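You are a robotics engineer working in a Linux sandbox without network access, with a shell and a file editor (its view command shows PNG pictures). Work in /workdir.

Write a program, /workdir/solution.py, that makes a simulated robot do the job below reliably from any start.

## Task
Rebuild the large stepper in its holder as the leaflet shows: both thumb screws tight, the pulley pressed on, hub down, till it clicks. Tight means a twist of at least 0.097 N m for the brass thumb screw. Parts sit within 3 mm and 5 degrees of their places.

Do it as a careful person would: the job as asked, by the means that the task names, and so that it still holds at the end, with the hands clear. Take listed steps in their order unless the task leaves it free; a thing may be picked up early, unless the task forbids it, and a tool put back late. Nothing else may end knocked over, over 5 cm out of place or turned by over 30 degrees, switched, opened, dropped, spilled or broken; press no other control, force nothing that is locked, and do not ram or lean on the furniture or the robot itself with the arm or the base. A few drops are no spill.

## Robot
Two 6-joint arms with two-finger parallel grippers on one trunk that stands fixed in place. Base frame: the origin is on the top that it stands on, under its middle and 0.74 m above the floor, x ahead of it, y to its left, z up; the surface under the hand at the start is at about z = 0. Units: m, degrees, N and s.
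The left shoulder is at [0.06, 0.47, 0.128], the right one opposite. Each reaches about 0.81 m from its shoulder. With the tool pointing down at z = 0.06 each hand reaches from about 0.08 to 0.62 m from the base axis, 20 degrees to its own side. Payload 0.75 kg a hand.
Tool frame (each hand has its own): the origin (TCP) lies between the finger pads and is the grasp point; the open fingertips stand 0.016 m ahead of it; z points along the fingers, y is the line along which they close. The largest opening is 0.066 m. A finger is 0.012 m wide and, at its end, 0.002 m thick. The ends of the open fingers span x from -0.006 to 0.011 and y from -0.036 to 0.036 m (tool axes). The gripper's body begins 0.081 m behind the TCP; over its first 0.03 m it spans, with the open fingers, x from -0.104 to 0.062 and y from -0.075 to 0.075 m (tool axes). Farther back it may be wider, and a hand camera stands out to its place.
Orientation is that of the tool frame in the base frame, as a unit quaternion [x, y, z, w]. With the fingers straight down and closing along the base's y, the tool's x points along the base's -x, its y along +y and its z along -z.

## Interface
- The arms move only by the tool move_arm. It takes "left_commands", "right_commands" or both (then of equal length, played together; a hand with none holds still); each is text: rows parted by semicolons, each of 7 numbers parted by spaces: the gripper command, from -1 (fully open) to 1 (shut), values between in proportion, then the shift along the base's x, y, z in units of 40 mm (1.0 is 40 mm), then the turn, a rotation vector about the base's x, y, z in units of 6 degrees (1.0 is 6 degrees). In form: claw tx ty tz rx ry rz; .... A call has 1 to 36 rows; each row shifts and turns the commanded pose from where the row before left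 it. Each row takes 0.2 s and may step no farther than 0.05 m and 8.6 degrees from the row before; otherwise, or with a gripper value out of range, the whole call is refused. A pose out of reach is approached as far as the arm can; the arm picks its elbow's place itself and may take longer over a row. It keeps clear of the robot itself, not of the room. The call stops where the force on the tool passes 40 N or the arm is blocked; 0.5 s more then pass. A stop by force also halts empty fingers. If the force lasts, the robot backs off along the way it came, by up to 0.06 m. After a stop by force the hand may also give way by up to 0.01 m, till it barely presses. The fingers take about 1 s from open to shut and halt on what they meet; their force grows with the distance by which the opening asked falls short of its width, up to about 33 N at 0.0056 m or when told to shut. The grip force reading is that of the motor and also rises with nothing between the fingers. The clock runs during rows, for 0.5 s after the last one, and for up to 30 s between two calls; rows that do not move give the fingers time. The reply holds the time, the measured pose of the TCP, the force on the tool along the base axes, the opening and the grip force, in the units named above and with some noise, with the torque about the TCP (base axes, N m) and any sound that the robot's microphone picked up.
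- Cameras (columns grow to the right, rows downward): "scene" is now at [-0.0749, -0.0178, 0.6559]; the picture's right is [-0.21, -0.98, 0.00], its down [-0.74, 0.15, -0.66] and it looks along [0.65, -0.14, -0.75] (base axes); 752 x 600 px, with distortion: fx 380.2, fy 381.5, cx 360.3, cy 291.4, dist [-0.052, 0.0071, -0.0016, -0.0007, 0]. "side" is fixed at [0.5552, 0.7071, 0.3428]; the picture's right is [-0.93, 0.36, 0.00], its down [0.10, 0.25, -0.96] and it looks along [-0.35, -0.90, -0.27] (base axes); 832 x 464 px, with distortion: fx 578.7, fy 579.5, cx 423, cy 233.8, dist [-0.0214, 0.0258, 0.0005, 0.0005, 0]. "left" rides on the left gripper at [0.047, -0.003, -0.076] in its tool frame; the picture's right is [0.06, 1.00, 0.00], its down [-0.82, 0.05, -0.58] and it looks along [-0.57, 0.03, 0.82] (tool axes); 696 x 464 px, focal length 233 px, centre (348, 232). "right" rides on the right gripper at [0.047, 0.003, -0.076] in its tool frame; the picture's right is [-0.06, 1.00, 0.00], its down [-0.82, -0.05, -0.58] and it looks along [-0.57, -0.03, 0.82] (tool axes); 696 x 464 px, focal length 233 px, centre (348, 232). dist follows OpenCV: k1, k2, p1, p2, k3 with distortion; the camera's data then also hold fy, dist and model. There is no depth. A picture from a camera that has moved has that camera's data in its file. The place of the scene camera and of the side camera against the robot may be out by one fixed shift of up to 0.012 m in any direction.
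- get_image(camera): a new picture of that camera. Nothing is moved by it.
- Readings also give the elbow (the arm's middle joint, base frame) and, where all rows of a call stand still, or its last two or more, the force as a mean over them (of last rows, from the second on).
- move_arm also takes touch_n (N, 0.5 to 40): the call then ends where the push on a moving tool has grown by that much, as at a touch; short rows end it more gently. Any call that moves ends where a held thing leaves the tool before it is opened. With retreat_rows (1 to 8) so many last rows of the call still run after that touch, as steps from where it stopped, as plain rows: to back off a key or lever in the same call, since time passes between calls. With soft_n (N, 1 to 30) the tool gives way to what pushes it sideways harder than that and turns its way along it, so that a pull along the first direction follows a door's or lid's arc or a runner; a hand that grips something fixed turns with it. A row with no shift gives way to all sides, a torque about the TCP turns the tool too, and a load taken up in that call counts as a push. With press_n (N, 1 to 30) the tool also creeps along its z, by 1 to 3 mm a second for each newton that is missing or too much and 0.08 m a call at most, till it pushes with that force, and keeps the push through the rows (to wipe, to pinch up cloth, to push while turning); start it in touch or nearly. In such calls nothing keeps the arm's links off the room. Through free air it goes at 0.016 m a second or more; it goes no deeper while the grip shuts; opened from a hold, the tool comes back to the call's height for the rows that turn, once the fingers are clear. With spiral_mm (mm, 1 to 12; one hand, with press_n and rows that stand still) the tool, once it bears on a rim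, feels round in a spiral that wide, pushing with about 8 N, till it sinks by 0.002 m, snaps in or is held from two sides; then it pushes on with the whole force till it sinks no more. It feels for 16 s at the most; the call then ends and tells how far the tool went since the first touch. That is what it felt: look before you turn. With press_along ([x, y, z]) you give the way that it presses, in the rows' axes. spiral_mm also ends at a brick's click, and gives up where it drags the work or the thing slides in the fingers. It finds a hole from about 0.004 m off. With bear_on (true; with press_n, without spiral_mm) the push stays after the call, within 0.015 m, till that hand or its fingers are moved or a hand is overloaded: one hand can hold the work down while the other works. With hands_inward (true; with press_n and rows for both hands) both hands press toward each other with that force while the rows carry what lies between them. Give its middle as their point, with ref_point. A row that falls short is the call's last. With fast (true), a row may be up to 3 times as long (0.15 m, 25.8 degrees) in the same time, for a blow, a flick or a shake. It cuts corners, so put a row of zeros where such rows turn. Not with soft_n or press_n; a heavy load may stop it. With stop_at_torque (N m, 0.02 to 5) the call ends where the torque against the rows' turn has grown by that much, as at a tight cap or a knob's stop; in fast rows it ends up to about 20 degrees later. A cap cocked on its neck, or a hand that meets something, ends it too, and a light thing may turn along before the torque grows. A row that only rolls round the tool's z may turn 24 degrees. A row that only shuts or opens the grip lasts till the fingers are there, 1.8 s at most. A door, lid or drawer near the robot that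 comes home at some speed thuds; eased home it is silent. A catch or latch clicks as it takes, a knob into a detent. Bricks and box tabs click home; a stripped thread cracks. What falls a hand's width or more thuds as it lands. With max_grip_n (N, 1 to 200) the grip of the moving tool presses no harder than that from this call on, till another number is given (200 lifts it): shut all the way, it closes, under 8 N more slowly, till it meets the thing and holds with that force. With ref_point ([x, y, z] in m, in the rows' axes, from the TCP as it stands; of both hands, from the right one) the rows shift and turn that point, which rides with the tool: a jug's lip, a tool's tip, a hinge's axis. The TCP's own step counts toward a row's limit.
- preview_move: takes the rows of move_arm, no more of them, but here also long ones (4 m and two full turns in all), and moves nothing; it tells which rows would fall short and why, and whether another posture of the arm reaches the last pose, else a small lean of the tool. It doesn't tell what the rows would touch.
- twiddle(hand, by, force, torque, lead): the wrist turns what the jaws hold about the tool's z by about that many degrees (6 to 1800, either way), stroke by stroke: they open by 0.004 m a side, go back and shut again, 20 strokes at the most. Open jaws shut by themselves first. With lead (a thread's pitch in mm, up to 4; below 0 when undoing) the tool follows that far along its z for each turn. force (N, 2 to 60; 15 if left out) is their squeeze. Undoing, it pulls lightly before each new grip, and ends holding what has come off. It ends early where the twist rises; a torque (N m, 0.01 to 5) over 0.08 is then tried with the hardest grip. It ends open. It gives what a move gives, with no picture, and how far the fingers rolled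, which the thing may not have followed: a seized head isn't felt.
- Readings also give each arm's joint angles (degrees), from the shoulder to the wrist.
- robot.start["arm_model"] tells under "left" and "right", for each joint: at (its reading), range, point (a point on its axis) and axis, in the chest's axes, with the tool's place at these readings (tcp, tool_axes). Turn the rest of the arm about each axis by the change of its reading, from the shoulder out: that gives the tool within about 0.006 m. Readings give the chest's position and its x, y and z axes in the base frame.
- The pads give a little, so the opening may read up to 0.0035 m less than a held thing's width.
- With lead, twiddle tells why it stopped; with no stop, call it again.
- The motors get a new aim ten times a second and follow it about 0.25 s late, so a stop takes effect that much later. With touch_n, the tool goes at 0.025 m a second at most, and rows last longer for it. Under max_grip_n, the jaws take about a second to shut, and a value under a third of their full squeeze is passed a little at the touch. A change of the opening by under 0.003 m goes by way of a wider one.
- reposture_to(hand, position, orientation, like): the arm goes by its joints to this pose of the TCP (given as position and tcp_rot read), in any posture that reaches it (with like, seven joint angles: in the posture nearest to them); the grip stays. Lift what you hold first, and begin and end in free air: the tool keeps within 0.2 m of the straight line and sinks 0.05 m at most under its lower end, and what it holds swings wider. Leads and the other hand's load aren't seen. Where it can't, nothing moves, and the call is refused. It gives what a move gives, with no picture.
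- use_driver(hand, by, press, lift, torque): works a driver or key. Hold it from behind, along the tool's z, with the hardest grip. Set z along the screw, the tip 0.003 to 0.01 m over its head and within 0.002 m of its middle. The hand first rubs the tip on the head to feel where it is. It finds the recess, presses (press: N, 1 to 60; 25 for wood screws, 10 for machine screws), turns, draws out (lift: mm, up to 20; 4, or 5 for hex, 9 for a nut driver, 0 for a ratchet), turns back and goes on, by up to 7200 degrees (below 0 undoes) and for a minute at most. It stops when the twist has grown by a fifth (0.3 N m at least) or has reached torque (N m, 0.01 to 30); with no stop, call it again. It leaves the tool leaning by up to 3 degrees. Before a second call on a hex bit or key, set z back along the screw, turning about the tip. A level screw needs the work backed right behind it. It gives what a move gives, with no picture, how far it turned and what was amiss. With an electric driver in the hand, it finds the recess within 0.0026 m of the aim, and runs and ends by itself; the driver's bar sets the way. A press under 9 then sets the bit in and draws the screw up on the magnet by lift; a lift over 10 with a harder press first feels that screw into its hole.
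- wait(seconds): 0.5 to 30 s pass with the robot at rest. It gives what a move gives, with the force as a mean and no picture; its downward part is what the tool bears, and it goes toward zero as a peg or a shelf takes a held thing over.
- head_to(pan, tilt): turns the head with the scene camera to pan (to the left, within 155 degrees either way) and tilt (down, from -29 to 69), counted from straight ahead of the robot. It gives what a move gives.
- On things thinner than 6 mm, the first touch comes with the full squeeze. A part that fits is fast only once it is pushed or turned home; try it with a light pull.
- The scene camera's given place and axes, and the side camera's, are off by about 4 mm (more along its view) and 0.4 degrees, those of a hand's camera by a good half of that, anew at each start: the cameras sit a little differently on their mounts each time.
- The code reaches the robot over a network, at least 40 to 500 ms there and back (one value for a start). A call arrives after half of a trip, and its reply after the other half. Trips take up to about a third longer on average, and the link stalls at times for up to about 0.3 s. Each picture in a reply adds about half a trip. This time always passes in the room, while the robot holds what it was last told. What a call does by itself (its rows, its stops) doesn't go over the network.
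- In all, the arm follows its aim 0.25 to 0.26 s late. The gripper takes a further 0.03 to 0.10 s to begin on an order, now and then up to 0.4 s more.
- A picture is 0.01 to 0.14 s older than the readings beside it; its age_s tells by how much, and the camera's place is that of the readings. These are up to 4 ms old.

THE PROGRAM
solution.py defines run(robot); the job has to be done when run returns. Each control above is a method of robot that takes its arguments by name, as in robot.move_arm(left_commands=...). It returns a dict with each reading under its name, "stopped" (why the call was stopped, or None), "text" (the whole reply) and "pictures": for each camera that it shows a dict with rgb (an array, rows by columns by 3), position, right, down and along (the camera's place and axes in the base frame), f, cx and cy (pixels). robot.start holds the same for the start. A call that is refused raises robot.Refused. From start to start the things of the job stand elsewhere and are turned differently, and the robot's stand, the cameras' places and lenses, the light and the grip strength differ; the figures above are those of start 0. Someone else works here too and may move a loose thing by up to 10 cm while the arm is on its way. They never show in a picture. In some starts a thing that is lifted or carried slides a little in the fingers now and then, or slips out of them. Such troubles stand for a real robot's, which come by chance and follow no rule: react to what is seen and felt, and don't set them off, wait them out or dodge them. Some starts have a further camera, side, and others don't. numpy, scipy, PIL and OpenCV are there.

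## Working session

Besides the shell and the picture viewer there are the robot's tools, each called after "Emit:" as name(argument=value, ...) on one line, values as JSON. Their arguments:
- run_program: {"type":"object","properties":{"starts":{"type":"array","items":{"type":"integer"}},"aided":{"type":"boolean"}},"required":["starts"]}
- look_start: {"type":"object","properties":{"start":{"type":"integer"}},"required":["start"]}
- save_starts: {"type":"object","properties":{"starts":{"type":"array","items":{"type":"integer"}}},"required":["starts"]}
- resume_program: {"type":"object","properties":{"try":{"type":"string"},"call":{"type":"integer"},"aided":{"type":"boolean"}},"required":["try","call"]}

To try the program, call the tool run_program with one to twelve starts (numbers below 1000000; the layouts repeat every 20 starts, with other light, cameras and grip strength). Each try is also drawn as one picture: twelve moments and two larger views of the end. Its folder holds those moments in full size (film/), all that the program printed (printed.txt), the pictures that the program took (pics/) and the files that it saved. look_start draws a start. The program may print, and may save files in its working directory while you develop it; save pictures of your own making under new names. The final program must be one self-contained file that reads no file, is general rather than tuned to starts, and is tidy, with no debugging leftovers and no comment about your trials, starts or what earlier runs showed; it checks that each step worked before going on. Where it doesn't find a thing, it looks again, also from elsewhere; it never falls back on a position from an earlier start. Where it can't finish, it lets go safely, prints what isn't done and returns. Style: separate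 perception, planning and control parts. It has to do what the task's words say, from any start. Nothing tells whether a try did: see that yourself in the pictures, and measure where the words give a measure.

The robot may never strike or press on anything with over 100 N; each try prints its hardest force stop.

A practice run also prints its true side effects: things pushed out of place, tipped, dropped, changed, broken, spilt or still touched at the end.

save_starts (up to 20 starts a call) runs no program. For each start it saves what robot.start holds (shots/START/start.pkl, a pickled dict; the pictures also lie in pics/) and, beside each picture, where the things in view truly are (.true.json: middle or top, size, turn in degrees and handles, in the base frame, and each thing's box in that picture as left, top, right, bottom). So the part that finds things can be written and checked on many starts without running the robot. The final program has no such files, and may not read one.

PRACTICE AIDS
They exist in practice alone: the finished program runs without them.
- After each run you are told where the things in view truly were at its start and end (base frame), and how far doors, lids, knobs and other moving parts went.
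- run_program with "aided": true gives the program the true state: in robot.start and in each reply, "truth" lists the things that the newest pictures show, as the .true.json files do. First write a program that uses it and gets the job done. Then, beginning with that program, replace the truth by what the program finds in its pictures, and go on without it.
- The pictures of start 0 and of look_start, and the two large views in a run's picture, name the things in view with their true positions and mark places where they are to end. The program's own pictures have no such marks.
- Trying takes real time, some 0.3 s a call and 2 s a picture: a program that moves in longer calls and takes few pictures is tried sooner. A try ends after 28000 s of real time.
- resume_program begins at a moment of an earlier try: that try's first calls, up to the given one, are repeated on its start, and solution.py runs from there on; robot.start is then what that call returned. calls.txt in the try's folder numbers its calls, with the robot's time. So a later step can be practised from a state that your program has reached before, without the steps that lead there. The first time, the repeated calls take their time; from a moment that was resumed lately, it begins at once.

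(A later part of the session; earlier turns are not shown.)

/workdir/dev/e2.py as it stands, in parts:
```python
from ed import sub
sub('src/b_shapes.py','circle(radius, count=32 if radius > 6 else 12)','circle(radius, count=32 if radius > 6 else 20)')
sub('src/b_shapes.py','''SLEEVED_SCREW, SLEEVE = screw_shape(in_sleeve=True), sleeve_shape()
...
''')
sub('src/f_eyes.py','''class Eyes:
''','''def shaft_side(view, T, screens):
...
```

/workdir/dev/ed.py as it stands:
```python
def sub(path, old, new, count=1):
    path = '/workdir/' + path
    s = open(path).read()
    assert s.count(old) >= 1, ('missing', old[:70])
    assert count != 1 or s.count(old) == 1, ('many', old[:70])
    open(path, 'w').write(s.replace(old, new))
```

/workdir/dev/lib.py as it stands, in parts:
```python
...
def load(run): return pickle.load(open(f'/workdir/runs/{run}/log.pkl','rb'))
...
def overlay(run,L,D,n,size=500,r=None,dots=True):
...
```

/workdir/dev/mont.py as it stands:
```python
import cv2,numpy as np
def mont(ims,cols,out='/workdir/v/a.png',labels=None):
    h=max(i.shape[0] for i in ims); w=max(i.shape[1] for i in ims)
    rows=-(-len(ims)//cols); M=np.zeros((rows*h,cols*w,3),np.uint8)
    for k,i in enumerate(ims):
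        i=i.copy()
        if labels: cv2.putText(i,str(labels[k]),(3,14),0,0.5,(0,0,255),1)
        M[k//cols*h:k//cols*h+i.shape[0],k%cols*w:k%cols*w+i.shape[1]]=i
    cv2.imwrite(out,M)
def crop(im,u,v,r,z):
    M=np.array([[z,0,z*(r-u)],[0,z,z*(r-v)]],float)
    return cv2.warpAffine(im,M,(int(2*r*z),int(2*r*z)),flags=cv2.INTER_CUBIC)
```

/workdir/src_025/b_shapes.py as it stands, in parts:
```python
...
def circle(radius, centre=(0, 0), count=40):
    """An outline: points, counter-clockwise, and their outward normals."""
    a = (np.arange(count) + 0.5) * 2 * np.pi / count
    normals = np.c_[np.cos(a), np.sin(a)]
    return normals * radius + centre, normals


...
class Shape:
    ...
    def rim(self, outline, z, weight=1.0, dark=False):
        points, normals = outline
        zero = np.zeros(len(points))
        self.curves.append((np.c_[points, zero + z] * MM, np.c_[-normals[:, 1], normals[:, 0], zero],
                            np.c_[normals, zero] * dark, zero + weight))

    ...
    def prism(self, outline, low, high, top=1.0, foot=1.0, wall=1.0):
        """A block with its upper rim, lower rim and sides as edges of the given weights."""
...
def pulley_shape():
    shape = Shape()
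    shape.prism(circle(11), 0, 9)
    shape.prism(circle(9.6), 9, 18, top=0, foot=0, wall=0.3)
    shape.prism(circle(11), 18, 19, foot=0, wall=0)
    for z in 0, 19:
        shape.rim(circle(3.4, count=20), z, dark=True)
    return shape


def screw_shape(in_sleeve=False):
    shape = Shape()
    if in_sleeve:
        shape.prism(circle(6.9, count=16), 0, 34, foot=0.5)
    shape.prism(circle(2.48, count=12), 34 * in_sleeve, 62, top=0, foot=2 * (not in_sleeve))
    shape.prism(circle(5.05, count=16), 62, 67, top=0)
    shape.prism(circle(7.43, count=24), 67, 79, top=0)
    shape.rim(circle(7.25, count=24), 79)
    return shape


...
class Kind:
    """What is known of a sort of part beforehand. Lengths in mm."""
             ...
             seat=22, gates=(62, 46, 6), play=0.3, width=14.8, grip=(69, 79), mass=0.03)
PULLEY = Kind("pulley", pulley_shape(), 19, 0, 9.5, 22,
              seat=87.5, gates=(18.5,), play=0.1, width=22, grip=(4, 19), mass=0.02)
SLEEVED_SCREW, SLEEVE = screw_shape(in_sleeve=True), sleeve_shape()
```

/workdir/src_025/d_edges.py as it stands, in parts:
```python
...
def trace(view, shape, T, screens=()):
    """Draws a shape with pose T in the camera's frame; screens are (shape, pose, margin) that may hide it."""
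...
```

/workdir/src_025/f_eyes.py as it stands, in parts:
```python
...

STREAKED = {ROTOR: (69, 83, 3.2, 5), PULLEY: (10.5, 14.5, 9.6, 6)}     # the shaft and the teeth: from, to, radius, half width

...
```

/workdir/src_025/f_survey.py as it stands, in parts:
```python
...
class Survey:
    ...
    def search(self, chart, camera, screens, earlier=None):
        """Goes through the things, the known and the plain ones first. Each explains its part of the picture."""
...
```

```bash
cd /workdir && cat dev/lib.py dev/hooks.py dev/bias.py build.py dev/ed.py
```

```text
import sys,glob,pickle,json,time; sys.path.insert(0,'/workdir/dev')
for _f in sorted(glob.glob("/workdir/src/*.py")): exec(compile(open(_f).read().replace("best = int(np.argmax(merits))","best = int(np.argmax(merits)); self.merits = merits"),_f,'exec'))
from mont import *
np.set_printoptions(precision=2,suppress=True,linewidth=220)
KINDS={k.name:k for k in (HOLDER,REAR_CAP,STATOR,ROTOR,FRONT_CAP,SCREW,PULLEY)}
U6=np.r_[[MM]*3,[DEG]*3]
def load(run): return pickle.load(open(f'/workdir/runs/{run}/log.pkl','rb'))
def view_of(run,L,n,cam=None):
    cam=cam or list(L[n]['pictures'])[0]; c=dict(L[n]['pictures'][cam]); c['rgb']=cv2.imread(f'/workdir/runs/{run}/im%03d_%s.png'%(n,cam))[...,::-1]; return View(c)
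def screens_of(d):
    return [(fingers_shape(d['opening']),d['tool'],.8*MM)]+[(KINDS[k].shape,T,0.) for k,T in d['others'] if np.linalg.norm(T[:3,3]-d['T'][:3,3])<.12]
def overlay(run,L,D,n,size=500,r=None,dots=True):
    v=view_of(run,L,n); ds=[(d,trace(v,KINDS[d['kind']].shape,d['T'],screens_of(d))) for d in D if d['n']==n]
    ds=[x for x in ds if len(x[1].pixels)]
    px=np.vstack([t.pixels for d,t in ds if d['kind']!='holder' or len(ds)==1] or [np.array([[0,0],[696,464]])]); c=(px.max(0)+px.min(0))/2
    r=r or (px.max(0)-px.min(0)).max()/2+25; z=size/2/r
    im=crop((255*(v.rgb[...,::-1]/255)**0.7).astype(np.uint8),*c,r,z)
    for d,t in ds if dots else ():
        for p,w in zip(t.pixels,t.weights): cv2.circle(im,tuple(((p-c+r)*z*16).astype(int)),14,(0,255,0) if d['sup']>.55 else (0,0,255),-1,cv2.LINE_AA,4)
    return im
def rows_of(text): return np.array([[float(x) for x in r.split()] for r in text.split(';')])
def aims(L,h):
    """integrated commanded pose per call; segment number grows at each reset"""
    A=read_pose(L[0],h); seg=0
    for n,e in enumerate(L):
        t=e['kw'].get(h+'_commands'); mine=t or e['kw'].get('hand')==h
        if t:
            for r in rows_of(t): A=pose(A[:3,3]+r[1:4]*.04,(turn(r[4:]*6*DEG)@A)[:3,:3])
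        if mine:
            if e['stopped'] or not t or 'press_n' in e['kw']: A=read_pose(e,h); seg+=1
            yield n,e,A,seg
def plot(series,out='/workdir/v/a.png',cols=3,W=520,H=300):
    ims=[]
    for title,x,y,c in series:
        im=np.full((H,W,3),255,np.uint8); x,y=np.array(x,float),np.array(y,float); x0,x1,y0,y1=x.min(),x.max(),y.min(),y.max()
        for a,b,k in zip(x,y,np.broadcast_to(c,x.shape)): cv2.circle(im,(int(10+(a-x0)/(x1-x0+1e-9)*(W-20)),int(H-10-(b-y0)/(y1-y0+1e-9)*(H-30))),2,[(200,0,0),(0,0,220),(0,150,0),(0,150,200),(150,0,150),(0,0,0)][int(k)%6],-1)
        cv2.putText(im,'%s x[%.2f %.2f] y[%.2f %.2f]'%(title,x0,x1,y0,y1),(3,12),0,.45,(0,0,0),1); cv2.rectangle(im,(0,0),(W-1,H-1),(0,0,0)); ims.append(im)
    mont(ims,cols,out)
class _U(pickle.Unpickler):
    def persistent_load(s,k): return None if k in('REC','START') else globals()[k]
def job_at(run,n):
    import __main__
    for k,v in list(globals().items()):
        if isinstance(v,type): setattr(__main__,k,v)
    job=Job.__new__(Job); vars(job).update(_U(open(f'/workdir/runs/{run}/check%03d.pkl'%n,'rb')).load()); return job

# ---------------- dev hooks (never in the final file) ----------------
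import pickle, time, traceback, functools, io, base64, zlib
np.set_printoptions(precision=2, suppress=True, linewidth=220)
U6 = np.r_[[MM]*3, [DEG]*3]
OUT = open('trace.txt', 'w'); RESUME = None
class Rec:
    def __init__(s, robot):
        s._r = robot; s.start = robot.start; s.Refused = robot.Refused; s.log = []; s.truth = {}; s.t = 0; s.dbg = []
        s._note('start', {}, robot.start)
    def _note(s, name, kw, r):
        n = len(s.log); e = dict(r); e['pictures'] = {}
        for c, p in r['pictures'].items():
            e['pictures'][c] = {k: v for k, v in p.items() if k != 'rgb'}
            if SAVE: cv2.imwrite('im%03d_%s.png' % (n, c), np.asarray(p['rgb'])[..., ::-1])
        e['call'] = name; e['kw'] = kw; s.log.append(e); s.t = r.get('t', s.t)
        if r.get('truth'):
            s.truth = {}
            for t in r['truth']: s.truth.setdefault(t['name'], []).append(t)
        if r.get('stopped'): say('STOP', r['stopped'][:250])
        extra = [l for l in r.get('text', '').split('\n') if l and not l.startswith(('t:', 'left', 'right', 'chest', 'head', 'truth', 'stopped'))]
        extra += [l for l in r.get('text', '').split('\n') if l.startswith(('left ', 'right ')) and 'joints allow' not in l]
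        if extra and name != 'get_image' and name != 'start': say('TEXT', extra)
    def __getattr__(s, name):
        if name.startswith('__'): raise AttributeError(name)
        def f(**kw):
            r = getattr(s._r, name)(**kw); s._note(name, kw, r); return r
        return f
REC = None; SAVE = True; JOB = None
def say(*a): print('[%3d %4.0f]' % ((len(REC.log) - 1, REC.t) if REC else (0, 0)), *a, flush=True, file=OUT)
def hook(cls, name, before=None, after=None):
    if not hasattr(cls, name): return
    f = getattr(cls, name)
    @functools.wraps(f)
    def g(*a, **k):
        if before: before(*a, **k)
        r = f(*a, **k)
        if after: after(r, *a, **k)
        return r
    setattr(cls, name, g)
def off_seat(thing, T):
    rel = inverse(JOB.seat(thing)) @ T; y = yaw_of(rel)
    return to_twist(rel @ turn(-Z * (np.round(y / np.pi) * np.pi if thing.kind.symmetry else y))) / U6
def _acc(eyes, hand, thing, fit):
    seen = hand.camera().inverse() @ thing.estimate()
    rel = ''
    try:
        e = off_seat(thing, hand.camera().T @ fit.T)
        if np.linalg.norm(e[:2]) < 20: rel = ' seat%s' % np.round(e, 1)
    except Exception: pass
    if fit.visible > 0: say('   %s %-13s sup %.2f vis %3.0f sur %.1f %s d%s%s' % (hand.name[0], thing.kind.name, fit.support, fit.visible, fit.surprise, 'ok ' if merit(fit) >= Eyes.CONVINCING else 'meh' if merit(fit) >= Eyes.PASSABLE and fit.visible > 40 else 'BAD', np.round(to_twist(inverse(seen.T) @ fit.T) / U6, 1), rel))
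    REC.dbg.append(dict(n=len(REC.log) - 1, cam=hand.name, kind=thing.kind.name, T=fit.T, prior=seen.T, cov=eyes.belief.covariance(seen), sup=fit.support, tool=inverse(hand.camera().T) @ hand.T, opening=hand.opening,
                        others=[(o.kind.name, inverse(hand.camera().T) @ o.T) for o in eyes.things if o.found and o is not thing]))
hook(Eyes, 'accept', before=_acc)
def _sent(r, arm, *a, **k):
    say(' move %s pos %s lag %s F %s open %.1f' % (arm.hand.name[0], np.round(arm.hand.T[:3, 3] * 1e3, 1), (arm.linkage.solve(arm.aim) - arm.hand.angles) / DEG, arm.reading('contact_force'), arm.hand.opening * 1e3))
hook(Arm, 'send', after=_sent)
def _followed(r, arm, targets, still=1, **k):
    step = still * MM; G = arm.hand.pose_for(targets[-1]); T = arm.hand.T; b = unit((G[:3, 3] - arm.linkage.shoulder) * [1, 1, 0]); d = (carry(T, Z * .017) - carry(G, Z * .017)) / MM
    say('  miss %s step %.0f free %d rad %.1f tan %.1f z %.1f turn %.2f' % (arm.hand.name[0], step / MM, k.get('free', True), d @ b, d @ np.cross(Z, b), d[2], np.linalg.norm(rotation_vector(T @ inverse(G))) / DEG))
hook(Arm, 'follow_angles', after=_followed)
hook(Arm, 'roll', after=lambda r, arm, angle, *a, **k: say('ROLL %.0f twist %.3f lag %s pos %s open %.1f grip %.1f F %s' % (angle / DEG, -float(arm.reading('wrist_torque') @ arm.hand.T[:3, 2]), (arm.linkage.solve(arm.aim) - arm.hand.angles) / DEG, np.round(arm.hand.T[:3, 3] * 1e3, 1), arm.hand.opening * 1e3, arm.reading('grasp_force'), arm.reading('contact_force'))))
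def _pick(job, thing, p):
    say('PICK', thing.kind.name, p.hand.name, 'at', np.round(thing.T[:3, 3] * 1e3), 'tilt %.0f slant %.0f/%.0f cost %.2f' % (tilt_of(thing.T) / DEG, slant(thing.T @ p.grip.T) / DEG, slant(p.grip.T) / DEG, p.cost), np.round(p.hand.angles_for(thing.T @ p.grip.T) / DEG))
hook(Bench, 'pick', before=_pick)
hook(Survey, 'take', after=lambda r, sv, thing, found, camera: say('SURVEY', thing.kind.name, np.round(thing.middle * 1e3), 'tilt %.0f yaw %.0f score %.2f guises %d' % (tilt_of(thing.T) / DEG, yaw_of(thing.T) / DEG, found[0].score, len(thing.guises))))
hook(Survey, 'from_head', after=lambda r, sv, pan: say('HEAD', pan, 'leaflet', sv.leaflet and (np.round(sv.leaflet.T[:2, 3], 3), round(yaw_of(sv.leaflet.T) / DEG)), 'places', len(sv.places), 'clutter', len(sv.clutter)))
hook(Eyes, 'identify', after=lambda r, eyes, hand, thing, margin: say('IDENT', thing.kind.name, r, thing.identified, np.round(thing.middle * 1e3), 'tilt %.0f yaw %.0f' % (tilt_of(thing.T) / DEG, yaw_of(thing.T) / DEG), getattr(eyes, 'merits', '')))
hook(Job, 'firm_turn', after=lambda r, job, hand, screw, stance: say('FIRM %s free %.3f height %.1f tilt %.0f' % (np.round(r, 2).tolist(), np.median(job.free_twists[hand] or [0]), job.height(screw), stance[1] / DEG)))
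hook(Bench, 'put_down', after=lambda r, job, hand, thing: say('PUT', thing.kind.name, np.round(thing.middle * 1e3), 'tilt %.1f' % (tilt_of(thing.T) / DEG)))
hook(Job, 'lower', after=lambda r, job, hand, thing, goal, *a, **k: say('LOWER', thing.kind.name, 'to', np.round(off_seat(thing, goal)[:3], 1), 'got', np.round(off_seat(thing, thing.T), 1)))
hook(Job, 'settle', before=lambda job, thing, *a, **k: say('SETTLE', thing.kind.name, np.round(off_seat(thing, thing.T), 1)))
for _c in (Bench, Job):
    for _n in [n for n in vars(_c) if n in ('install', 'inspect', 'set_in', 'let_go', 'tighten', 'press_home', 'put_down', 'recover', 'shift', 'find', 'check_motor', 'doubt', 'wind_up', 'finish')]:
        hook(_c, _n, before=lambda *a, _n=_n, **k: say('==', _n, [x.kind.name for x in a if isinstance(x, Thing)]))
hook(Trouble, '__init__', before=lambda t, *a: say('TROUBLE', *a))
class _P(pickle.Pickler):
    def persistent_id(s, o):
        if o is REC: return 'REC'
        if o is REC.start: return 'START'
        if isinstance(o, (type, Kind)): return next((k for k, v in globals().items() if v is o), None)
class _U(pickle.Unpickler):
    def persistent_load(s, k): return REC.start if k == 'START' else globals()[k]
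def _check(job, *a):
    with open('check%03d.pkl' % (len(REC.log) - 1), 'wb') as f: _P(f).dump({k: v for k, v in vars(job).items() if k != 'setbacks'})
hook(Job, 'attempt', before=_check)
_attempt = Job.attempt
def _loud(job, method, *a):
    def m(*a):
        try: method(*a)
        except Trouble: raise
        except Exception: say('CRASH', traceback.format_exc()); print('CRASH', traceback.format_exc()[-500:]); raise
    return _attempt(job, m, *a)
Job.attempt = _loud
_init = Job.__init__
def _new(job, robot):
    global JOB; JOB = job
    if RESUME: vars(job).update(_U(io.BytesIO(zlib.decompress(base64.b64decode(RESUME)))).load()); job.setbacks = Counter()
    else: _init(job, robot)
Job.__init__ = _new
_run = run
def run(robot):
    global REC
    REC = Rec(robot); t0 = time.time()
    try: _run(REC)
    except Exception: say(traceback.format_exc()); print(traceback.format_exc()[-600:])
    finally:
        if SAVE: pickle.dump((REC.log, REC.dbg), open('log.pkl', 'wb'))
        for h in JOB.hands: say(h.name, 'offsets', JOB.belief.values[h.name, 'offsets'] / DEG, 'slack', JOB.arms[h].slack.state[6:] / DEG)
        print('END left %d twists %s calls %d robot %.0f s real %.0f s cpu %.0f s' % (len(JOB.steps_left()), np.round(list(JOB.twists.values()), 3).tolist(), len(REC.log), REC.t, time.time() - t0, time.process_time()))
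from lib import *
import re,os
GUIDE={'rear end cap':'holder','stator':'rear end cap','rotor':'stator','front end cap':'stator','pulley':'front end cap','thumb screw':'front end cap'}
rows={}
for f in sorted(glob.glob('/workdir/runs/0[12][0-9]_*/trace.txt')):
    run=f.split('/')[3]
    if run<'019' or run[:3] in('020','021','022','023') or not os.path.exists(f.replace('trace.txt','log.pkl')): continue
    L,D=load(run); last={}; ns=[]
    for l in open(f):
        m=re.search(r'\[\s*(\d+).*(LOWER|SETTLE) (.*?) (to|\[)',l)
        if m and m[2]=='LOWER': last[m[3]]=int(m[1])
        elif m and m[3] in last: ns.append((m[3],last.pop(m[3])))
    for k,n in ns:
        if sys.argv[1:] and not any(a in k for a in sys.argv[1:]): continue
        kind=KINDS[k]; p=next(d for d in D if d.get('n')==n and d.get('kind')==k); v=view_of(run,L,n)
        G=dict(p['others'])[GUIDE[k]]; seat=G@pose(Z*(kind.seat-KINDS[GUIDE[k]].seat)*MM)
        if kind is SCREW: seat=min((seat@pose(np.r_[h,4.5]*MM) for h in SCREW_HOLES),key=lambda T:np.linalg.norm((T-p['T'])[:3,3]))
        fit=fit_edges(v,kind.shape,p['T'],spread(4,0.3),screens=screens_of(p),reaches=(3,2.5,2.5))
        c=Z*kind.waist*MM; e=(carry(inverse(seat)@fit.T,c)-c)/MM; sight=unit(seat[:3,:3].T@carry(fit.T,c)); h=np.linalg.norm(sight[:2]); al=sight*[1,1,0]/h
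        rows.setdefault(k,[]).append((h,e@al,e[2],np.cross(al,Z)@e,np.linalg.norm(carry(fit.T,c))/MM,fit.support,sight[2]))
for k,r in rows.items():
    r=np.array(r); a=(r[:,0]@r[:,1])/(r[:,0]@r[:,0]); dz=r[:,2]-a*r[:,6]
    print('%-14s n %d depth bias %+.2f (%.1f%%) along-resid sd %.2f z %+.2f±%.2f side %+.2f±%.2f sup %.3f'%(k,len(r),a,100*a/r[:,4].mean(),np.std(r[:,1]-a*r[:,0]),dz.mean(),dz.std(),r[:,3].mean(),r[:,3].std(),r[:,5].mean()))
import sys,glob,base64,zlib
mode=sys.argv[1] if len(sys.argv)>1 else 'dev'
parts=[open(f).read() for f in sorted(glob.glob('/workdir/src/*.py'))]
if mode!='final': parts=[p.replace('        best = int(np.argmax(merits))\n','        best = int(np.argmax(merits)); self.merits = merits\n') for p in parts]; parts.append(open('/workdir/dev/hooks.py').read())
for f in sys.argv[2:]: parts.append('\nRESUME=%r\n'%base64.b64encode(zlib.compress(open(f,'rb').read())).decode() if f.endswith('.pkl') else open(f).read())
open('/workdir/solution.py','w').write(''.join(parts)); compile(''.join(parts),'s','exec'); print('built',mode,sum(p.count('\n') for p in parts),'lines')
def sub(path, old, new, count=1):
    path = '/workdir/' + path
    s = open(path).read()
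    assert s.count(old) >= 1, ('missing', old[:70])
    assert count != 1 or s.count(old) == 1, ('many', old[:70])
    open(path, 'w').write(s.replace(old, new))
```

```bash
cd /workdir/dev && cat > /tmp/a.py <<'E'
import sys; sys.path.insert(0,'/workdir/dev')
from lib import *
run='025_start608'; L,D=load(run)
ims=[]
for n in (276,287,292,294,296,326):
    ims.append(overlay(run,L,D,n,520,dots=False))
mont(ims,3,'/workdir/v/a.png')
E
python /tmp/a.py; grep -n "truth" -c ../runs/025_start608/trace.txt; ls ../runs/025_start608 | grep -v "^im\|^check"; cat ../runs/025_start608/printed.txt
```

```text
0
calls.txt
film
film.png
log.pkl
pics
printed.txt
solution.py
trace.txt
Trouble: the left arm was stopped: stopped in row 32 (left hand): the held thing left the tool; the commanded pose is now the measured one
Trouble: the front end cap isn't where it should be
Trouble: the thumb screw isn't where it should be
Trouble: the thumb screw has left its place
Trouble: the thumb screw doesn't go into the stator
END left 0 twists [0.124, 0.128] calls 655 robot 887 s real 1868 s cpu 83 s
```

View /workdir/v/a.png

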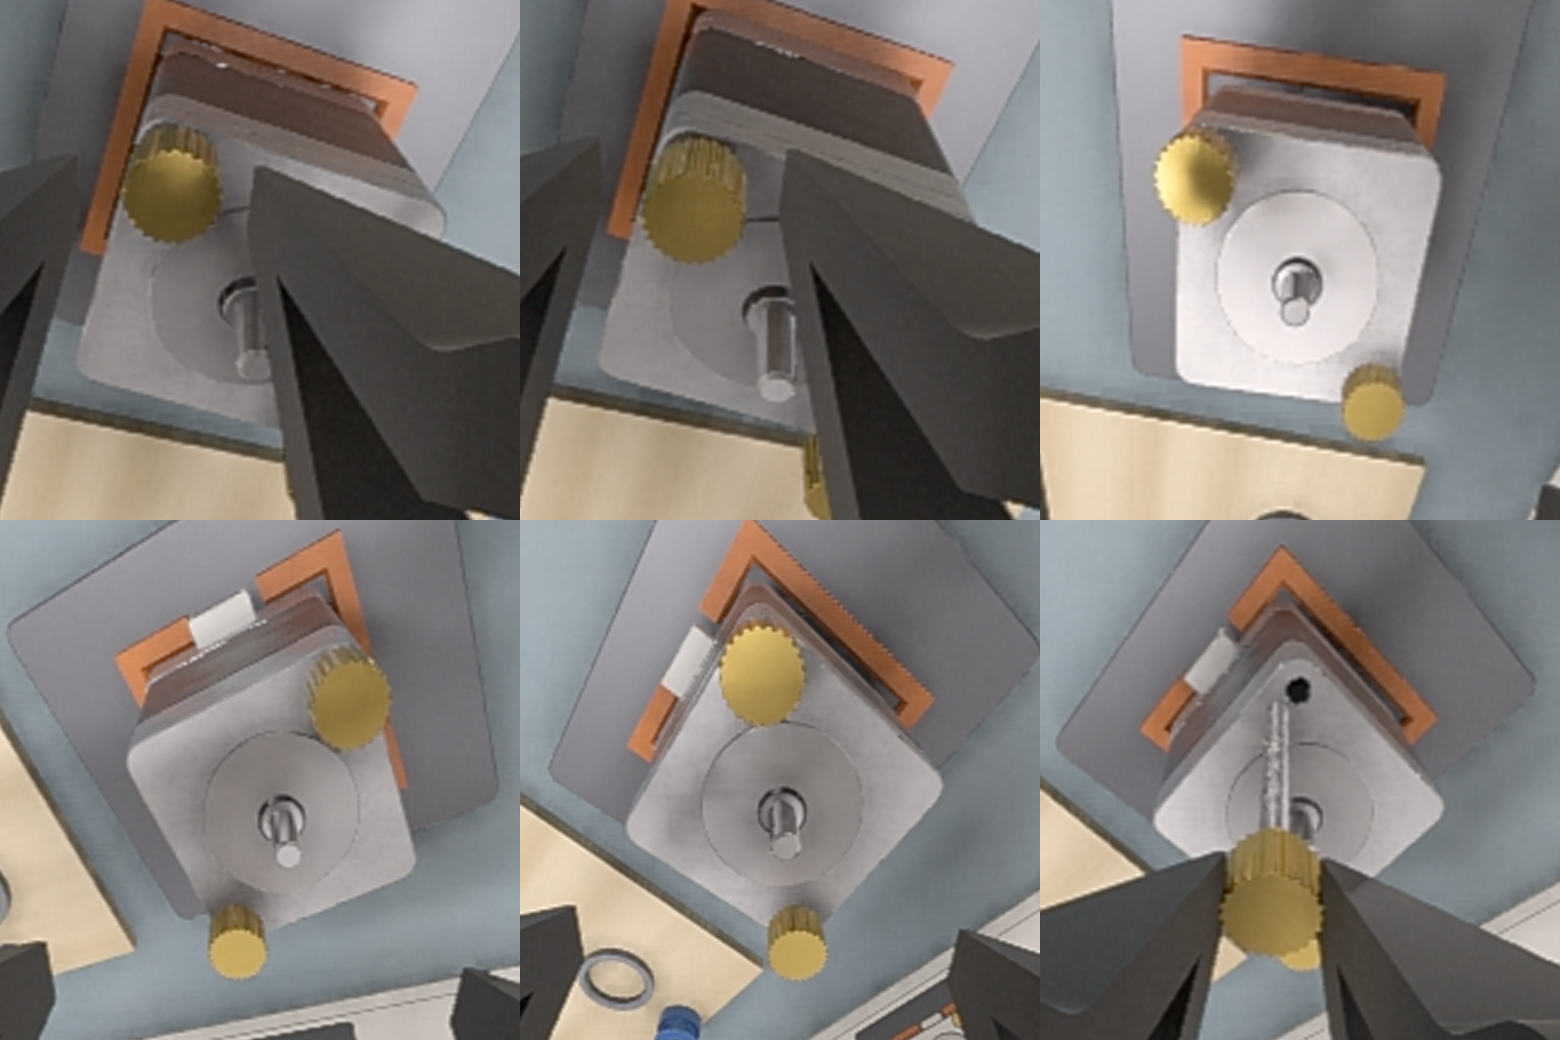

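```bash
cd /workdir/dev && cat > rise.py <<'E'
import sys,glob,re
import numpy as np
np.set_printoptions(precision=1,suppress=True,linewidth=200)
def arr(s): return np.array([float(x) for x in s.split()])
allr=[]
for f in sorted(glob.glob('/workdir/runs/%s/trace.txt'%sys.argv[1])):
    rows=[];last=None;firm=[]
    for l in open(f):
        m=re.search(r'move (.) pos \[(.*?)\] lag \[(.*?)\]',l)
        if m: last=(arr(m[2]),arr(m[3]),m[1]); cur=None
        m=re.search(r'ROLL (\S+) twist (\S+) lag \[(.*?)\] pos \[(.*?)\] open (\S+) grip (\S+)',l)
        if m and float(m[1])>20 and float(m[5])<18:
            rows.append(np.r_[arr(m[4])-last[0],last[1][1:3]])
    r=np.array(rows)
    if len(r): print(f.split('/')[3],'dz',r[:,2],'side',np.linalg.norm(r[:,:2],axis=1).max().round(1)); allr+=rows
r=np.array(allr); A=np.c_[r[:,3:],np.ones(len(r))]; c=np.linalg.lstsq(A,r[:,2],rcond=None)[0]; print(c,np.std(r[:,2]),np.std(r[:,2]-A@c))
E
python rise.py '025_*'
```

```text
025_start600 dz [ 1.7  1.2  0.7  0.4  1.6  1.6  2.2 -1.   0.9 -0.8 -1.  -0.7 -1.8  1. ] side 4.5
025_start601 dz [-1.3 -2.5  0.3 -1.3 -1.9 -3.4 -1.9 -0.1 -2.   0.7 -3.1 -1.7 -1.8 -4.8] side 1.9
025_start602 dz [ 0.7 -1.3 -2.  -1.8 -2.1 -1.8 -1.9 -3.9 -1.4 -2.4 -3.6 -0.3 -2.9 -2.9] side 2.3
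025_start603 dz [ 0.6 -2.2  0.3  0.7  0.4  3.2 -0.5 -2.  -3.  -3.1 -1.  -1.1 -1.3 -3.3] side 2.8
025_start604 dz [ 1.7 -1.5  1.4 -0.7  0.6  1.1 -2.1 -1.8 -3.8 -2.3 -2.3 -2.5 -2.  -2.3] side 2.3
025_start605 dz [ 1.4 -1.   0.4 -1.4 -3.  -3.  -3.3 -1.5 -0.7 -1.1 -3.   0.5 -0.4 -2.6] side 3.4
025_start606 dz [ 2.8  0.4  0.2  1.2  0.7  1.9  0.2 -0.9 -3.  -3.4 -3.4 -1.4 -1.4 -2. ] side 3.3
025_start607 dz [-0.6 -2.4 -0.7 -0.6  0.1 -0.2 -3.   1.6  0.2  0.8  2.8 -0.4  2.9  6.9] side 2.6
025_start608 dz [ 1.2  1.9  1.1  4.2  1.2  5.9  2.9 -2.5 -1.3  0.3 -1.3 -3.7 -2.2 -3. ] side 3.6
025_start609 dz [-2.  -2.4 -1.9 -3.  -1.3 -1.9 -1.7  1.8  1.8 -2.7 -1.9 -2.4  1.3  1.4] side 2.2
025_start610 dz [-2.4 -1.8 -1.6 -2.7 -2.2 -1.7 -2.2  1.7 -2.2 -1.3 -2.1  0.9 -4.  -2.9] side 3.6
025_start611 dz [-0.8  0.9 -2.3 -0.9 -1.4 -1.5  0.3  0.3 -2.  -4.2 -2.9 -1.7 -0.7  1.5] side 2.9
[-2.  -1.6 -3.4] 1.933474715537699 1.1245555086365693
```

```bash
cd /workdir && cat src/g_planning.py
```

```text
# =============================================================================
# Planning: which hand takes a part and how, and the ways between
# =============================================================================
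TRAVEL_HEIGHT = 0.128       # above the upright screws and the finished motor
ARRIVAL = 18                # mm; how far above its first gate a part arrives
PAD_MIDDLE = 3.0            # mm; along the tool's x
STEEPEST = 57 * DEG         # the most that the tool is tilted
TWIST_OPENING = 25 * MM     # clear of a screw's head and of the shaft beside it
TRUNK = np.c_[circle(0.045, count=8)[0], np.full(8, 0.6)]


def tool_pose(heading, tilt):
    """The fingers point down, or by tilt towards the heading; the camera is then on the under side."""
    return turn(Z * heading) @ turn(Y * (np.pi - tilt))


def slant(T):
    """How far a tool pose is from pointing down."""
    return np.pi - tilt_of(T)


def raised(T, height):
    return pose(Z * height) @ T


@dataclass(eq=False)
class Grip:
    """A way to hold a part, in the part's frame."""
    T: np.ndarray           # the tool's pose
    touch: np.ndarray       # the point between the fingertips
    width: float

    @property
    def approach_opening(self):
        return min(FULL_OPENING, self.width + 20 * MM)


def release_opening(width):
    return min(FULL_OPENING, width + 9 * MM)


def top_grip(kind, heading, tilt):
    """Takes an upright part with the fingertips as low as they may go."""
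    T = tool_pose(heading, tilt)
    low, high = kind.grip
    tip = np.array([PAD_MIDDLE, 0, FINGERTIP])
    sag = carry(T, tip)[2] - carry(T, finger_section(0, 1, 0))[:, 2].min()
    touch = tip - Z * min(3.0, (high - low) / 3)
    return Grip(pose((Z * (low + sag - carry(T, tip)[2]) - carry(T, touch) * [1, 1, 0]) * MM) @ T, Z * low * MM, kind.width * MM)


def waist_grip(kind, heading, tilt):
    """Takes a part round its middle, however it lies."""
    pad = np.array([PAD_MIDDLE, 0, FINGERTIP - np.clip(min(kind.girth, kind.height) / 5, 3, 6)])
    return Grip(pose(Z * kind.waist * MM) @ tool_pose(heading, tilt) @ pose(-pad * MM), Z * kind.waist * MM, kind.girth * MM)


def end_grip(heading, side):
    """Takes a lying rotor by its bearings' outer faces, which stay free when it has rolled against something."""
    middle, pad = Z * ROTOR_LENGTH / 2 * MM, np.array([PAD_MIDDLE, 0, FINGERTIP + 7])
    return Grip(pose(middle) @ tool_pose(heading, np.pi / 2) @ turn(Z * side * np.pi / 2) @ pose(-pad * MM), middle, ROTOR_LENGTH * MM)


def twist_grip(heading, tilt, roll):
    """Takes a thumb screw's head halfway between the pads' middle and the axis that the wrist rolls about."""
    low = SCREW.grip[0]
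    T = pose(Z * (low + 3) * MM) @ tool_pose(heading, tilt) @ turn(Z * roll) @ pose(np.array([-PAD_MIDDLE / 2, 0, 3 - FINGERTIP]) * MM)
    return Grip(T, Z * low * MM, SCREW.width * MM)


def grips(kind, T):
    """The ways to take a part that rests at T."""
    headings = np.array((90, 270) if kind is REAR_CAP else range(0, 360, 90 if kind.symmetry else 20)) * DEG    # never on the plug
    if is_upright(T):
        return [top_grip(kind, heading, tilt * DEG) for heading in headings for tilt in (-15, 0, 10, 20, 30, 38, 45)]
    if not kind.symmetry and quarters_tipped(T) == 1:
        headings = np.arctan2(T[2, 1], T[2, 0]) + np.array([0, np.pi])
    found = [waist_grip(kind, heading, tilt * DEG) for heading in headings for tilt in range(-180, 180, 5)]
    if kind is ROTOR:
        found += [end_grip(heading * DEG, side) for heading in range(0, 360, 10) for side in (1, -1)]
    return [grip for grip in found if slant(T @ grip.T) < STEEPEST]


@functools.lru_cache(maxsize=32)
def gripper_points(opening):
    """Points all over the fingers, and over the gripper's body up to the wrist, in the tool's frame."""
    fingers = np.vstack([finger_section(opening, side, back) for side in (1, -1) for back in (0, 6, 14, 24, 36, 50, 64)])
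    across = np.linspace(-75, 75, 11)
    front = [(x, y, -81) for x in np.linspace(-104, 62, 12) for y in across]
    sides = [(x, y, z) for x in (-104, 62) for y in across for z in (-96, -111)]
    wrist = [(*point, z) for point in circle(45, count=8)[0] for z in (-150, -200)]
    return fingers * MM, np.array(front + sides + wrist) * MM


class Obstacles:
    """The table's things as outlines with heights, and the leaflet as a slope."""

    def __init__(self, bodies, leaflet):
        """bodies: the corners of each convex body, and how far they may be off."""
        self.leaflet = leaflet
        self.columns = [(ConvexHull(corners[:, :2]).equations, corners[:, 2].max(), doubt) for corners, doubt in bodies]
        self.boxes = np.array([np.r_[corners[:, :2].min(axis=0), corners.max(axis=0)] for corners, _ in bodies])

    def clearance(self, points, matters=0.03):
        """How far the points keep from everything, up to the distance that matters."""
        low, high = points.min(axis=0) - matters, points.max(axis=0) + matters
        near = (self.boxes[:, :2] < high[:2]).all(axis=1) & (self.boxes[:, 2:] > low).all(axis=1)
        gaps = [np.maximum((points[:, :2] @ sides[:, :2].T + sides[:, 2]).max(axis=1) - doubt, points[:, 2] - top).min()
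                for sides, top, doubt in itertools.compress(self.columns, near)]
        return min(gaps + [matters, self.leaflet.clearance(points).min()])


def strain(hand, T):
    """How near a pose brings the arm to its limits: 0 is easy, infinite is out of the question."""
    _, shoulder, elbow, forearm, pitch, roll = hand.angles_for(T) / DEG
    bend = elbow - hand.linkage.crank / DEG
    margins = np.array([(bend - 14) / 36, (shoulder + 24) / 10, (67 - shoulder) / 6, (80 - abs(forearm)) / 35,
                        (pitch - 15) / 20, (121 - pitch) / 8, (166 - abs(roll)) / 20])
    return np.inf if margins.min() < 0 else float((np.clip(1 - margins, 0, 1) ** 2).sum() * 3 + abs(roll) / 1200)


def crowding(obstacles, T, opening):
    """The same for how near the gripper comes to other things, and its body to the boards."""
    fingers, body = (carry(T, group) for group in gripper_points(opening))
    fingers, body = obstacles.clearance(fingers) / MM, min(obstacles.clearance(body), body[:, 2].min() - BOARD_HEIGHT) / MM
    if fingers < 0.5 or body < 5:
        return np.inf
    return 2 * np.clip(1 - fingers / 8, 0, 1) ** 2 + 3 * np.clip(1 - body / 25, 0, 1) ** 2


def pose_cost(hand, T, rise, obstacles, opening):
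    """The cost of coming down to a tool pose from rise above it."""
    cost = strain(hand, T) if slant(T) < STEEPEST else np.inf
    cost = cost if cost == np.inf else max(cost, strain(hand, raised(T, rise)))
    camera_over = T[2, 0] > 0.1
    return cost if cost == np.inf else cost + crowding(obstacles, T, opening) + slant(T) ** 2 + 0.25 * camera_over


def overhang(shape, T, tool):
    """How far a tool pose has to rise for the fingertips to be level with the top of a shape."""
    return carry(T, np.vstack(shape.skin))[:, 2].max() - carry(tool, gripper_points(0.0)[0])[:, 2].min()


@dataclass
class Plan:
    cost: float
    hand: Hand
    grip: Grip


def cheapest(options, cost=lambda option: option.cost):
    return min((option for option in options if cost(option) < np.inf), key=cost, default=None)


class Planner:
    """Finds ways for one part, from where it rests to its seat or to a better place on the table."""
    DETOUR = 8.0        # the cost of handling it once more

    def __init__(self, hands, kind, seat, obstacles, places):
        self.hands, self.kind, self.seat, self.obstacles, self.places = hands, kind, seat, obstacles, places
        self.settings = {}

    def takings(self, T, options):
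        """Every hand and grip that can take it from T, the easiest first."""
        plans = [Plan(pose_cost(hand, T @ grip.T, overhang(self.kind.shape, T, T @ grip.T) + 0.03, self.obstacles,
                                grip.approach_opening), hand, grip) for hand in self.hands for grip in options]
        return sorted((plan for plan in plans if plan.cost < np.inf), key=lambda plan: plan.cost)

    def setting(self, hand, hold, width):
        """The cost of setting it on its seat with the tool at hold in its frame, and its best turn there."""
        kind = self.kind
        options = [(pose_cost(hand, self.seat @ turn(Z * yaw) @ hold, (kind.gates[0] + ARRIVAL) * MM, self.obstacles,
                              release_opening(width)), yaw)
                   for yaw in np.arange(0, 360, 360 // kind.symmetry if kind.symmetry else 15) * DEG]
        return min(options)

    def transfer(self, T):
        """The easiest way to take it from T straight to its seat, or None. Only a screw goes there from lying."""
        def total(plan):
            key = (plan.hand, *np.round(plan.grip.T[:3] if self.kind.symmetry else plan.grip.T[2:3], 3).ravel())
            if key not in self.settings:
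                self.settings[key] = self.setting(plan.hand, plan.grip.T, plan.grip.width)[0]
            return Plan(plan.cost + self.settings[key], plan.hand, plan.grip)
        options = [grip for grip in grips(self.kind, T) if slant(grip.T) < STEEPEST] if is_upright(T) or self.kind is SCREW else []
        return cheapest(map(total, self.takings(T, options)))

    def rests(self, hold, quarters):
        """Its poses on a floor, tipped by so many quarter turns, that the tool at hold in its frame can give it."""
        kind, by_ends = self.kind, abs(hold[2, 1]) > 0.7
        if quarters not in {SCREW: (1,), ROTOR: (0, 1)}.get(kind, (0, 1, 2)):
            return []
        heading = np.arctan2(hold[1, 2], hold[0, 2]) if by_ends else np.arctan2(-hold[0, 1], hold[1, 1])
        heading -= wrap(heading, np.pi / 2) * bool(kind.symmetry)
        found = [pose(X * np.sin(tipped) * (kind.waist - kind.height / 2) * MM) @ kind.rest(tipped) @ turn(-Z * heading)
                 for tipped in ((np.pi / 2, -np.pi / 2) if quarters == 1 else (quarters * np.pi / 2,))]
        return [rest for rest in found
                if slant(rest @ hold) < STEEPEST and carry(rest @ hold, gripper_points(0.0)[1])[:, 2].min() > 8 * MM
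                and not (kind is REAR_CAP and rest[2, 1] > 0.5)]     # not on its plug

    def outlook(self, T):
        """What is left to do once it rests at T."""
        quarters = quarters_tipped(T)
        if not quarters or self.kind is SCREW:
            plan = self.transfer(T)
            return plan.cost if plan else np.inf
        plans = self.takings(T, [grip for grip in grips(self.kind, T)[::2] if self.rests(grip.T, quarters - 1)])
        return plans[0].cost + quarters * self.DETOUR if plans else np.inf

    def free_places(self, lying, count):
        """Places with room for it, near the seat but not too near, and apart from each other."""
        radius = (np.hypot(self.kind.girth, self.kind.height if lying else self.kind.girth) / 2 + 13) * MM
        chosen = []
        for point, room in sorted(self.places, key=lambda place: np.linalg.norm(place[0] - self.seat[:3, 3])):
            if (room > radius and self.obstacles.clearance(point[None], 0.1) > radius
                    and all(np.linalg.norm(point - other) > 0.06 for other in chosen)):
                chosen.append(point)
        return chosen[:count]

    def puttings(self, hand, hold, width, quarters):
        """The poses on the table that it can be given with this hold, each with its cost, the easiest first."""
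        options = []
        for rest, point in itertools.product(self.rests(hold, quarters), self.free_places(quarters == 1, 12)):
            goals = [standing(*point, yaw * DEG) @ rest for yaw in range(0, 360, 30)]
            costs = [(pose_cost(hand, goal @ hold, 0.06, self.obstacles, release_opening(width)), goal) for goal in goals]
            options += costs if quarters else [min(costs, key=lambda option: option[0])]
        return sorted((option for option in options if option[0] < np.inf), key=lambda option: option[0])

    def putting(self, hand, hold, width, ways=(0, 1, 2)):
        """The best of those poses, as near upright as can be done, with the cost of all that follows. Or None."""
        for quarters in ways:
            options = self.puttings(hand, hold, width, quarters)[:(5, 60, 20)[quarters]]
            best = cheapest([(cost + self.outlook(goal), goal) for cost, goal in options], lambda option: option[0])
            if best:
                return best
        return None

    def relay(self, T):
        """The easiest way to take it from T to a place where it rests better, or None."""
        takings = self.takings(T, grips(self.kind, T))
        for quarters in range(quarters_tipped(T) + 1):
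            able = sorted((plan for plan in takings if self.rests(plan.grip.T, quarters)),
                          key=lambda plan: plan.cost + (slant(plan.grip.T) - quarters * np.pi / 2) ** 2)
            tried = ((plan, self.putting(plan.hand, plan.grip.T, plan.grip.width, [quarters])) for plan in able[:20])
            found = (Plan(plan.cost + putting[0], plan.hand, plan.grip) for plan, putting in tried if putting)
            best = cheapest(itertools.islice(found, 3 if quarters else 8))
            if best:
                return best
        return None


def plan_twist(hands, screw, obstacles):
    """The hand that turns a screw, and its heading and tilt in the screw's frame: as upright as the reach allows."""
    options = []
    for hand, tilt in itertools.product(hands, np.arange(0, 16, 2) * DEG):
        heading = np.arctan2(*(screw.T[:3, 3] - hand.linkage.shoulder)[1::-1]) - yaw_of(screw.T)
        cost = pose_cost(hand, screw.T @ twist_grip(heading, tilt, 0.0).T, 0.0, obstacles, TWIST_OPENING)
        options.append((cost + (tilt / (6 * DEG)) ** 2, hand, heading, tilt))
    return cheapest(options, lambda option: option[0])


def plan_viewpoint(hand, point, distance, obstacles, swings, oblique):
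    """An easy tool pose with the point that far ahead of the fingers, and its cost. oblique: it should show the sides."""
    bearing = np.arctan2(*(point - hand.linkage.shoulder)[1::-1])
    options = []
    for swung, tilt in itertools.product(np.array(swings) * DEG, np.array([0, 12, 24, 36, 46]) * DEG):
        T = pose(point) @ tool_pose(bearing + swung, tilt) @ pose((-0.02, 0, -distance))
        options.append((pose_cost(hand, T, 0.0, obstacles, FULL_OPENING) + 0.1 * swung ** 2
                        + oblique * (tilt / (12 * DEG) - 3) ** 2, T))
    return min(options, key=lambda option: option[0])[::-1]


def within_reach(linkage, T):
    """The pose, drawn level towards the shoulder if the arm would be stretched."""
    wrist = T[:3, 3] - T[:3, 2] * linkage.hand - linkage.shoulder
    farthest = np.sqrt(max((0.98 * (linkage.upper + linkage.fore)) ** 2 - wrist[2] ** 2, 0.01))
    level = wrist * [1, 1, 0]
    return pose(-unit(level) * max(0.0, np.linalg.norm(level) - farthest)) @ T


def plan_route(hand, goal, load):
    """Tool poses from over here to over the goal, above everything. load is points in the tool's frame."""
    start, linkage = hand.T, hand.linkage
    points = np.vstack([*gripper_points(hand.opening), *load])
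    first, last = hand.angles, hand.angles_for(goal)
    wrists = [T[:3, 3] - T[:3, 2] * linkage.hand for T in (start, goal)]
    count = int(max(np.abs(last - first).max() / (10 * DEG), np.linalg.norm(wrists[1] - wrists[0]) / 0.04)) + 2
    route = []
    for share in np.linspace(0, 1, count):
        T = hand.pose_for(first + share * (last - first))
        T[:3, 3] = wrists[0] + share * (wrists[1] - wrists[0]) + T[:3, 2] * linkage.hand
        route.append(within_reach(linkage, raised(T, max(0.0, TRAVEL_HEIGHT - carry(T, points)[:, 2].min()))))
    return route
```

```bash
cd /workdir/dev && python - <<'E'
from ed import sub
sub('src/b_shapes.py','''    shape.prism(circle(11), 0, 9)
    shape.prism(circle(9.6), 9, 18, top=0, foot=0, wall=0.3)
    shape.prism(circle(11), 18, 19, foot=0, wall=0)
    for z in 0, 19:
        shape.rim(circle(3.4, count=20), z, dark=True)''','''    shape.prism(circle(10.8), 0, 8.8)
    shape.prism(circle(9.4), 8.8, 17.6, top=0, foot=0, wall=0.3)
    shape.prism(circle(10.8), 17.6, 18.6, foot=0, wall=0)
    for z in 0, 18.6:
        shape.rim(circle(3.35, count=20), z, dark=True)''')
sub('src/b_shapes.py','''PULLEY = Kind("pulley", pulley_shape(), 19, 0, 9.5, 22,
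              seat=87.5, gates=(18.5,), play=0.1, width=22, grip=(4, 19), mass=0.02)''','''PULLEY = Kind("pulley", pulley_shape(), 18.6, 0, 9.3, 21.6,
              seat=88.4, gates=(17.8,), play=0.1, width=21.6, grip=(4, 18.6), mass=0.02)''')
sub('src/b_shapes.py','''    shape.prism(circle(2.48, count=12), 34 * in_sleeve, 62, top=0, foot=2 * (not in_sleeve))
    shape.prism(circle(5.05, count=16), 62, 67, top=0)
    shape.prism(circle(7.43, count=24), 67, 79, top=0)
    shape.rim(circle(7.25, count=24), 79)''','''    shape.prism(circle(2.45, count=12), 34 * in_sleeve, 62, top=0, foot=2 * (not in_sleeve))
    shape.prism(circle(5, count=16), 62, 67, top=0)
    shape.prism(circle(7.33, count=24), 67, 79, top=0)
    shape.rim(circle(7.15, count=24), 79)''')
sub('src/f_eyes.py','PULLEY: (10.5, 14.5, 9.6, 6)','PULLEY: (10.3, 14.2, 9.4, 6)')
E
time python bias.py; grep -h '"pulley' -A12 ../shots/0/pics/*scene*.true.json | tr -d '\n ' | cut -c1-300
```

```text
rear end cap   n 31 depth bias -0.79 (-0.8%) along-resid sd 0.29 z -0.18±0.34 side +0.08±0.30 sup 0.821
stator         n 34 depth bias +0.32 (0.3%) along-resid sd 0.58 z +0.64±0.40 side +0.09±0.48 sup 0.825
rotor          n 32 depth bias +0.93 (0.7%) along-resid sd 0.52 z +0.96±0.81 side -0.01±0.33 sup 0.657
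front end cap  n 32 depth bias +0.43 (0.4%) along-resid sd 0.47 z +0.65±0.48 side -0.04±0.40 sup 0.833
thumb screw    n 61 depth bias +0.73 (0.7%) along-resid sd 0.59 z +0.79±0.47 side -0.22±0.41 sup 0.845
pulley         n 28 depth bias -0.03 (-0.0%) along-resid sd 0.45 z +0.10±0.35 side +0.03±0.26 sup 0.800
real	0m9.154s
user	0m9.113s
sys	0m0.172s
```

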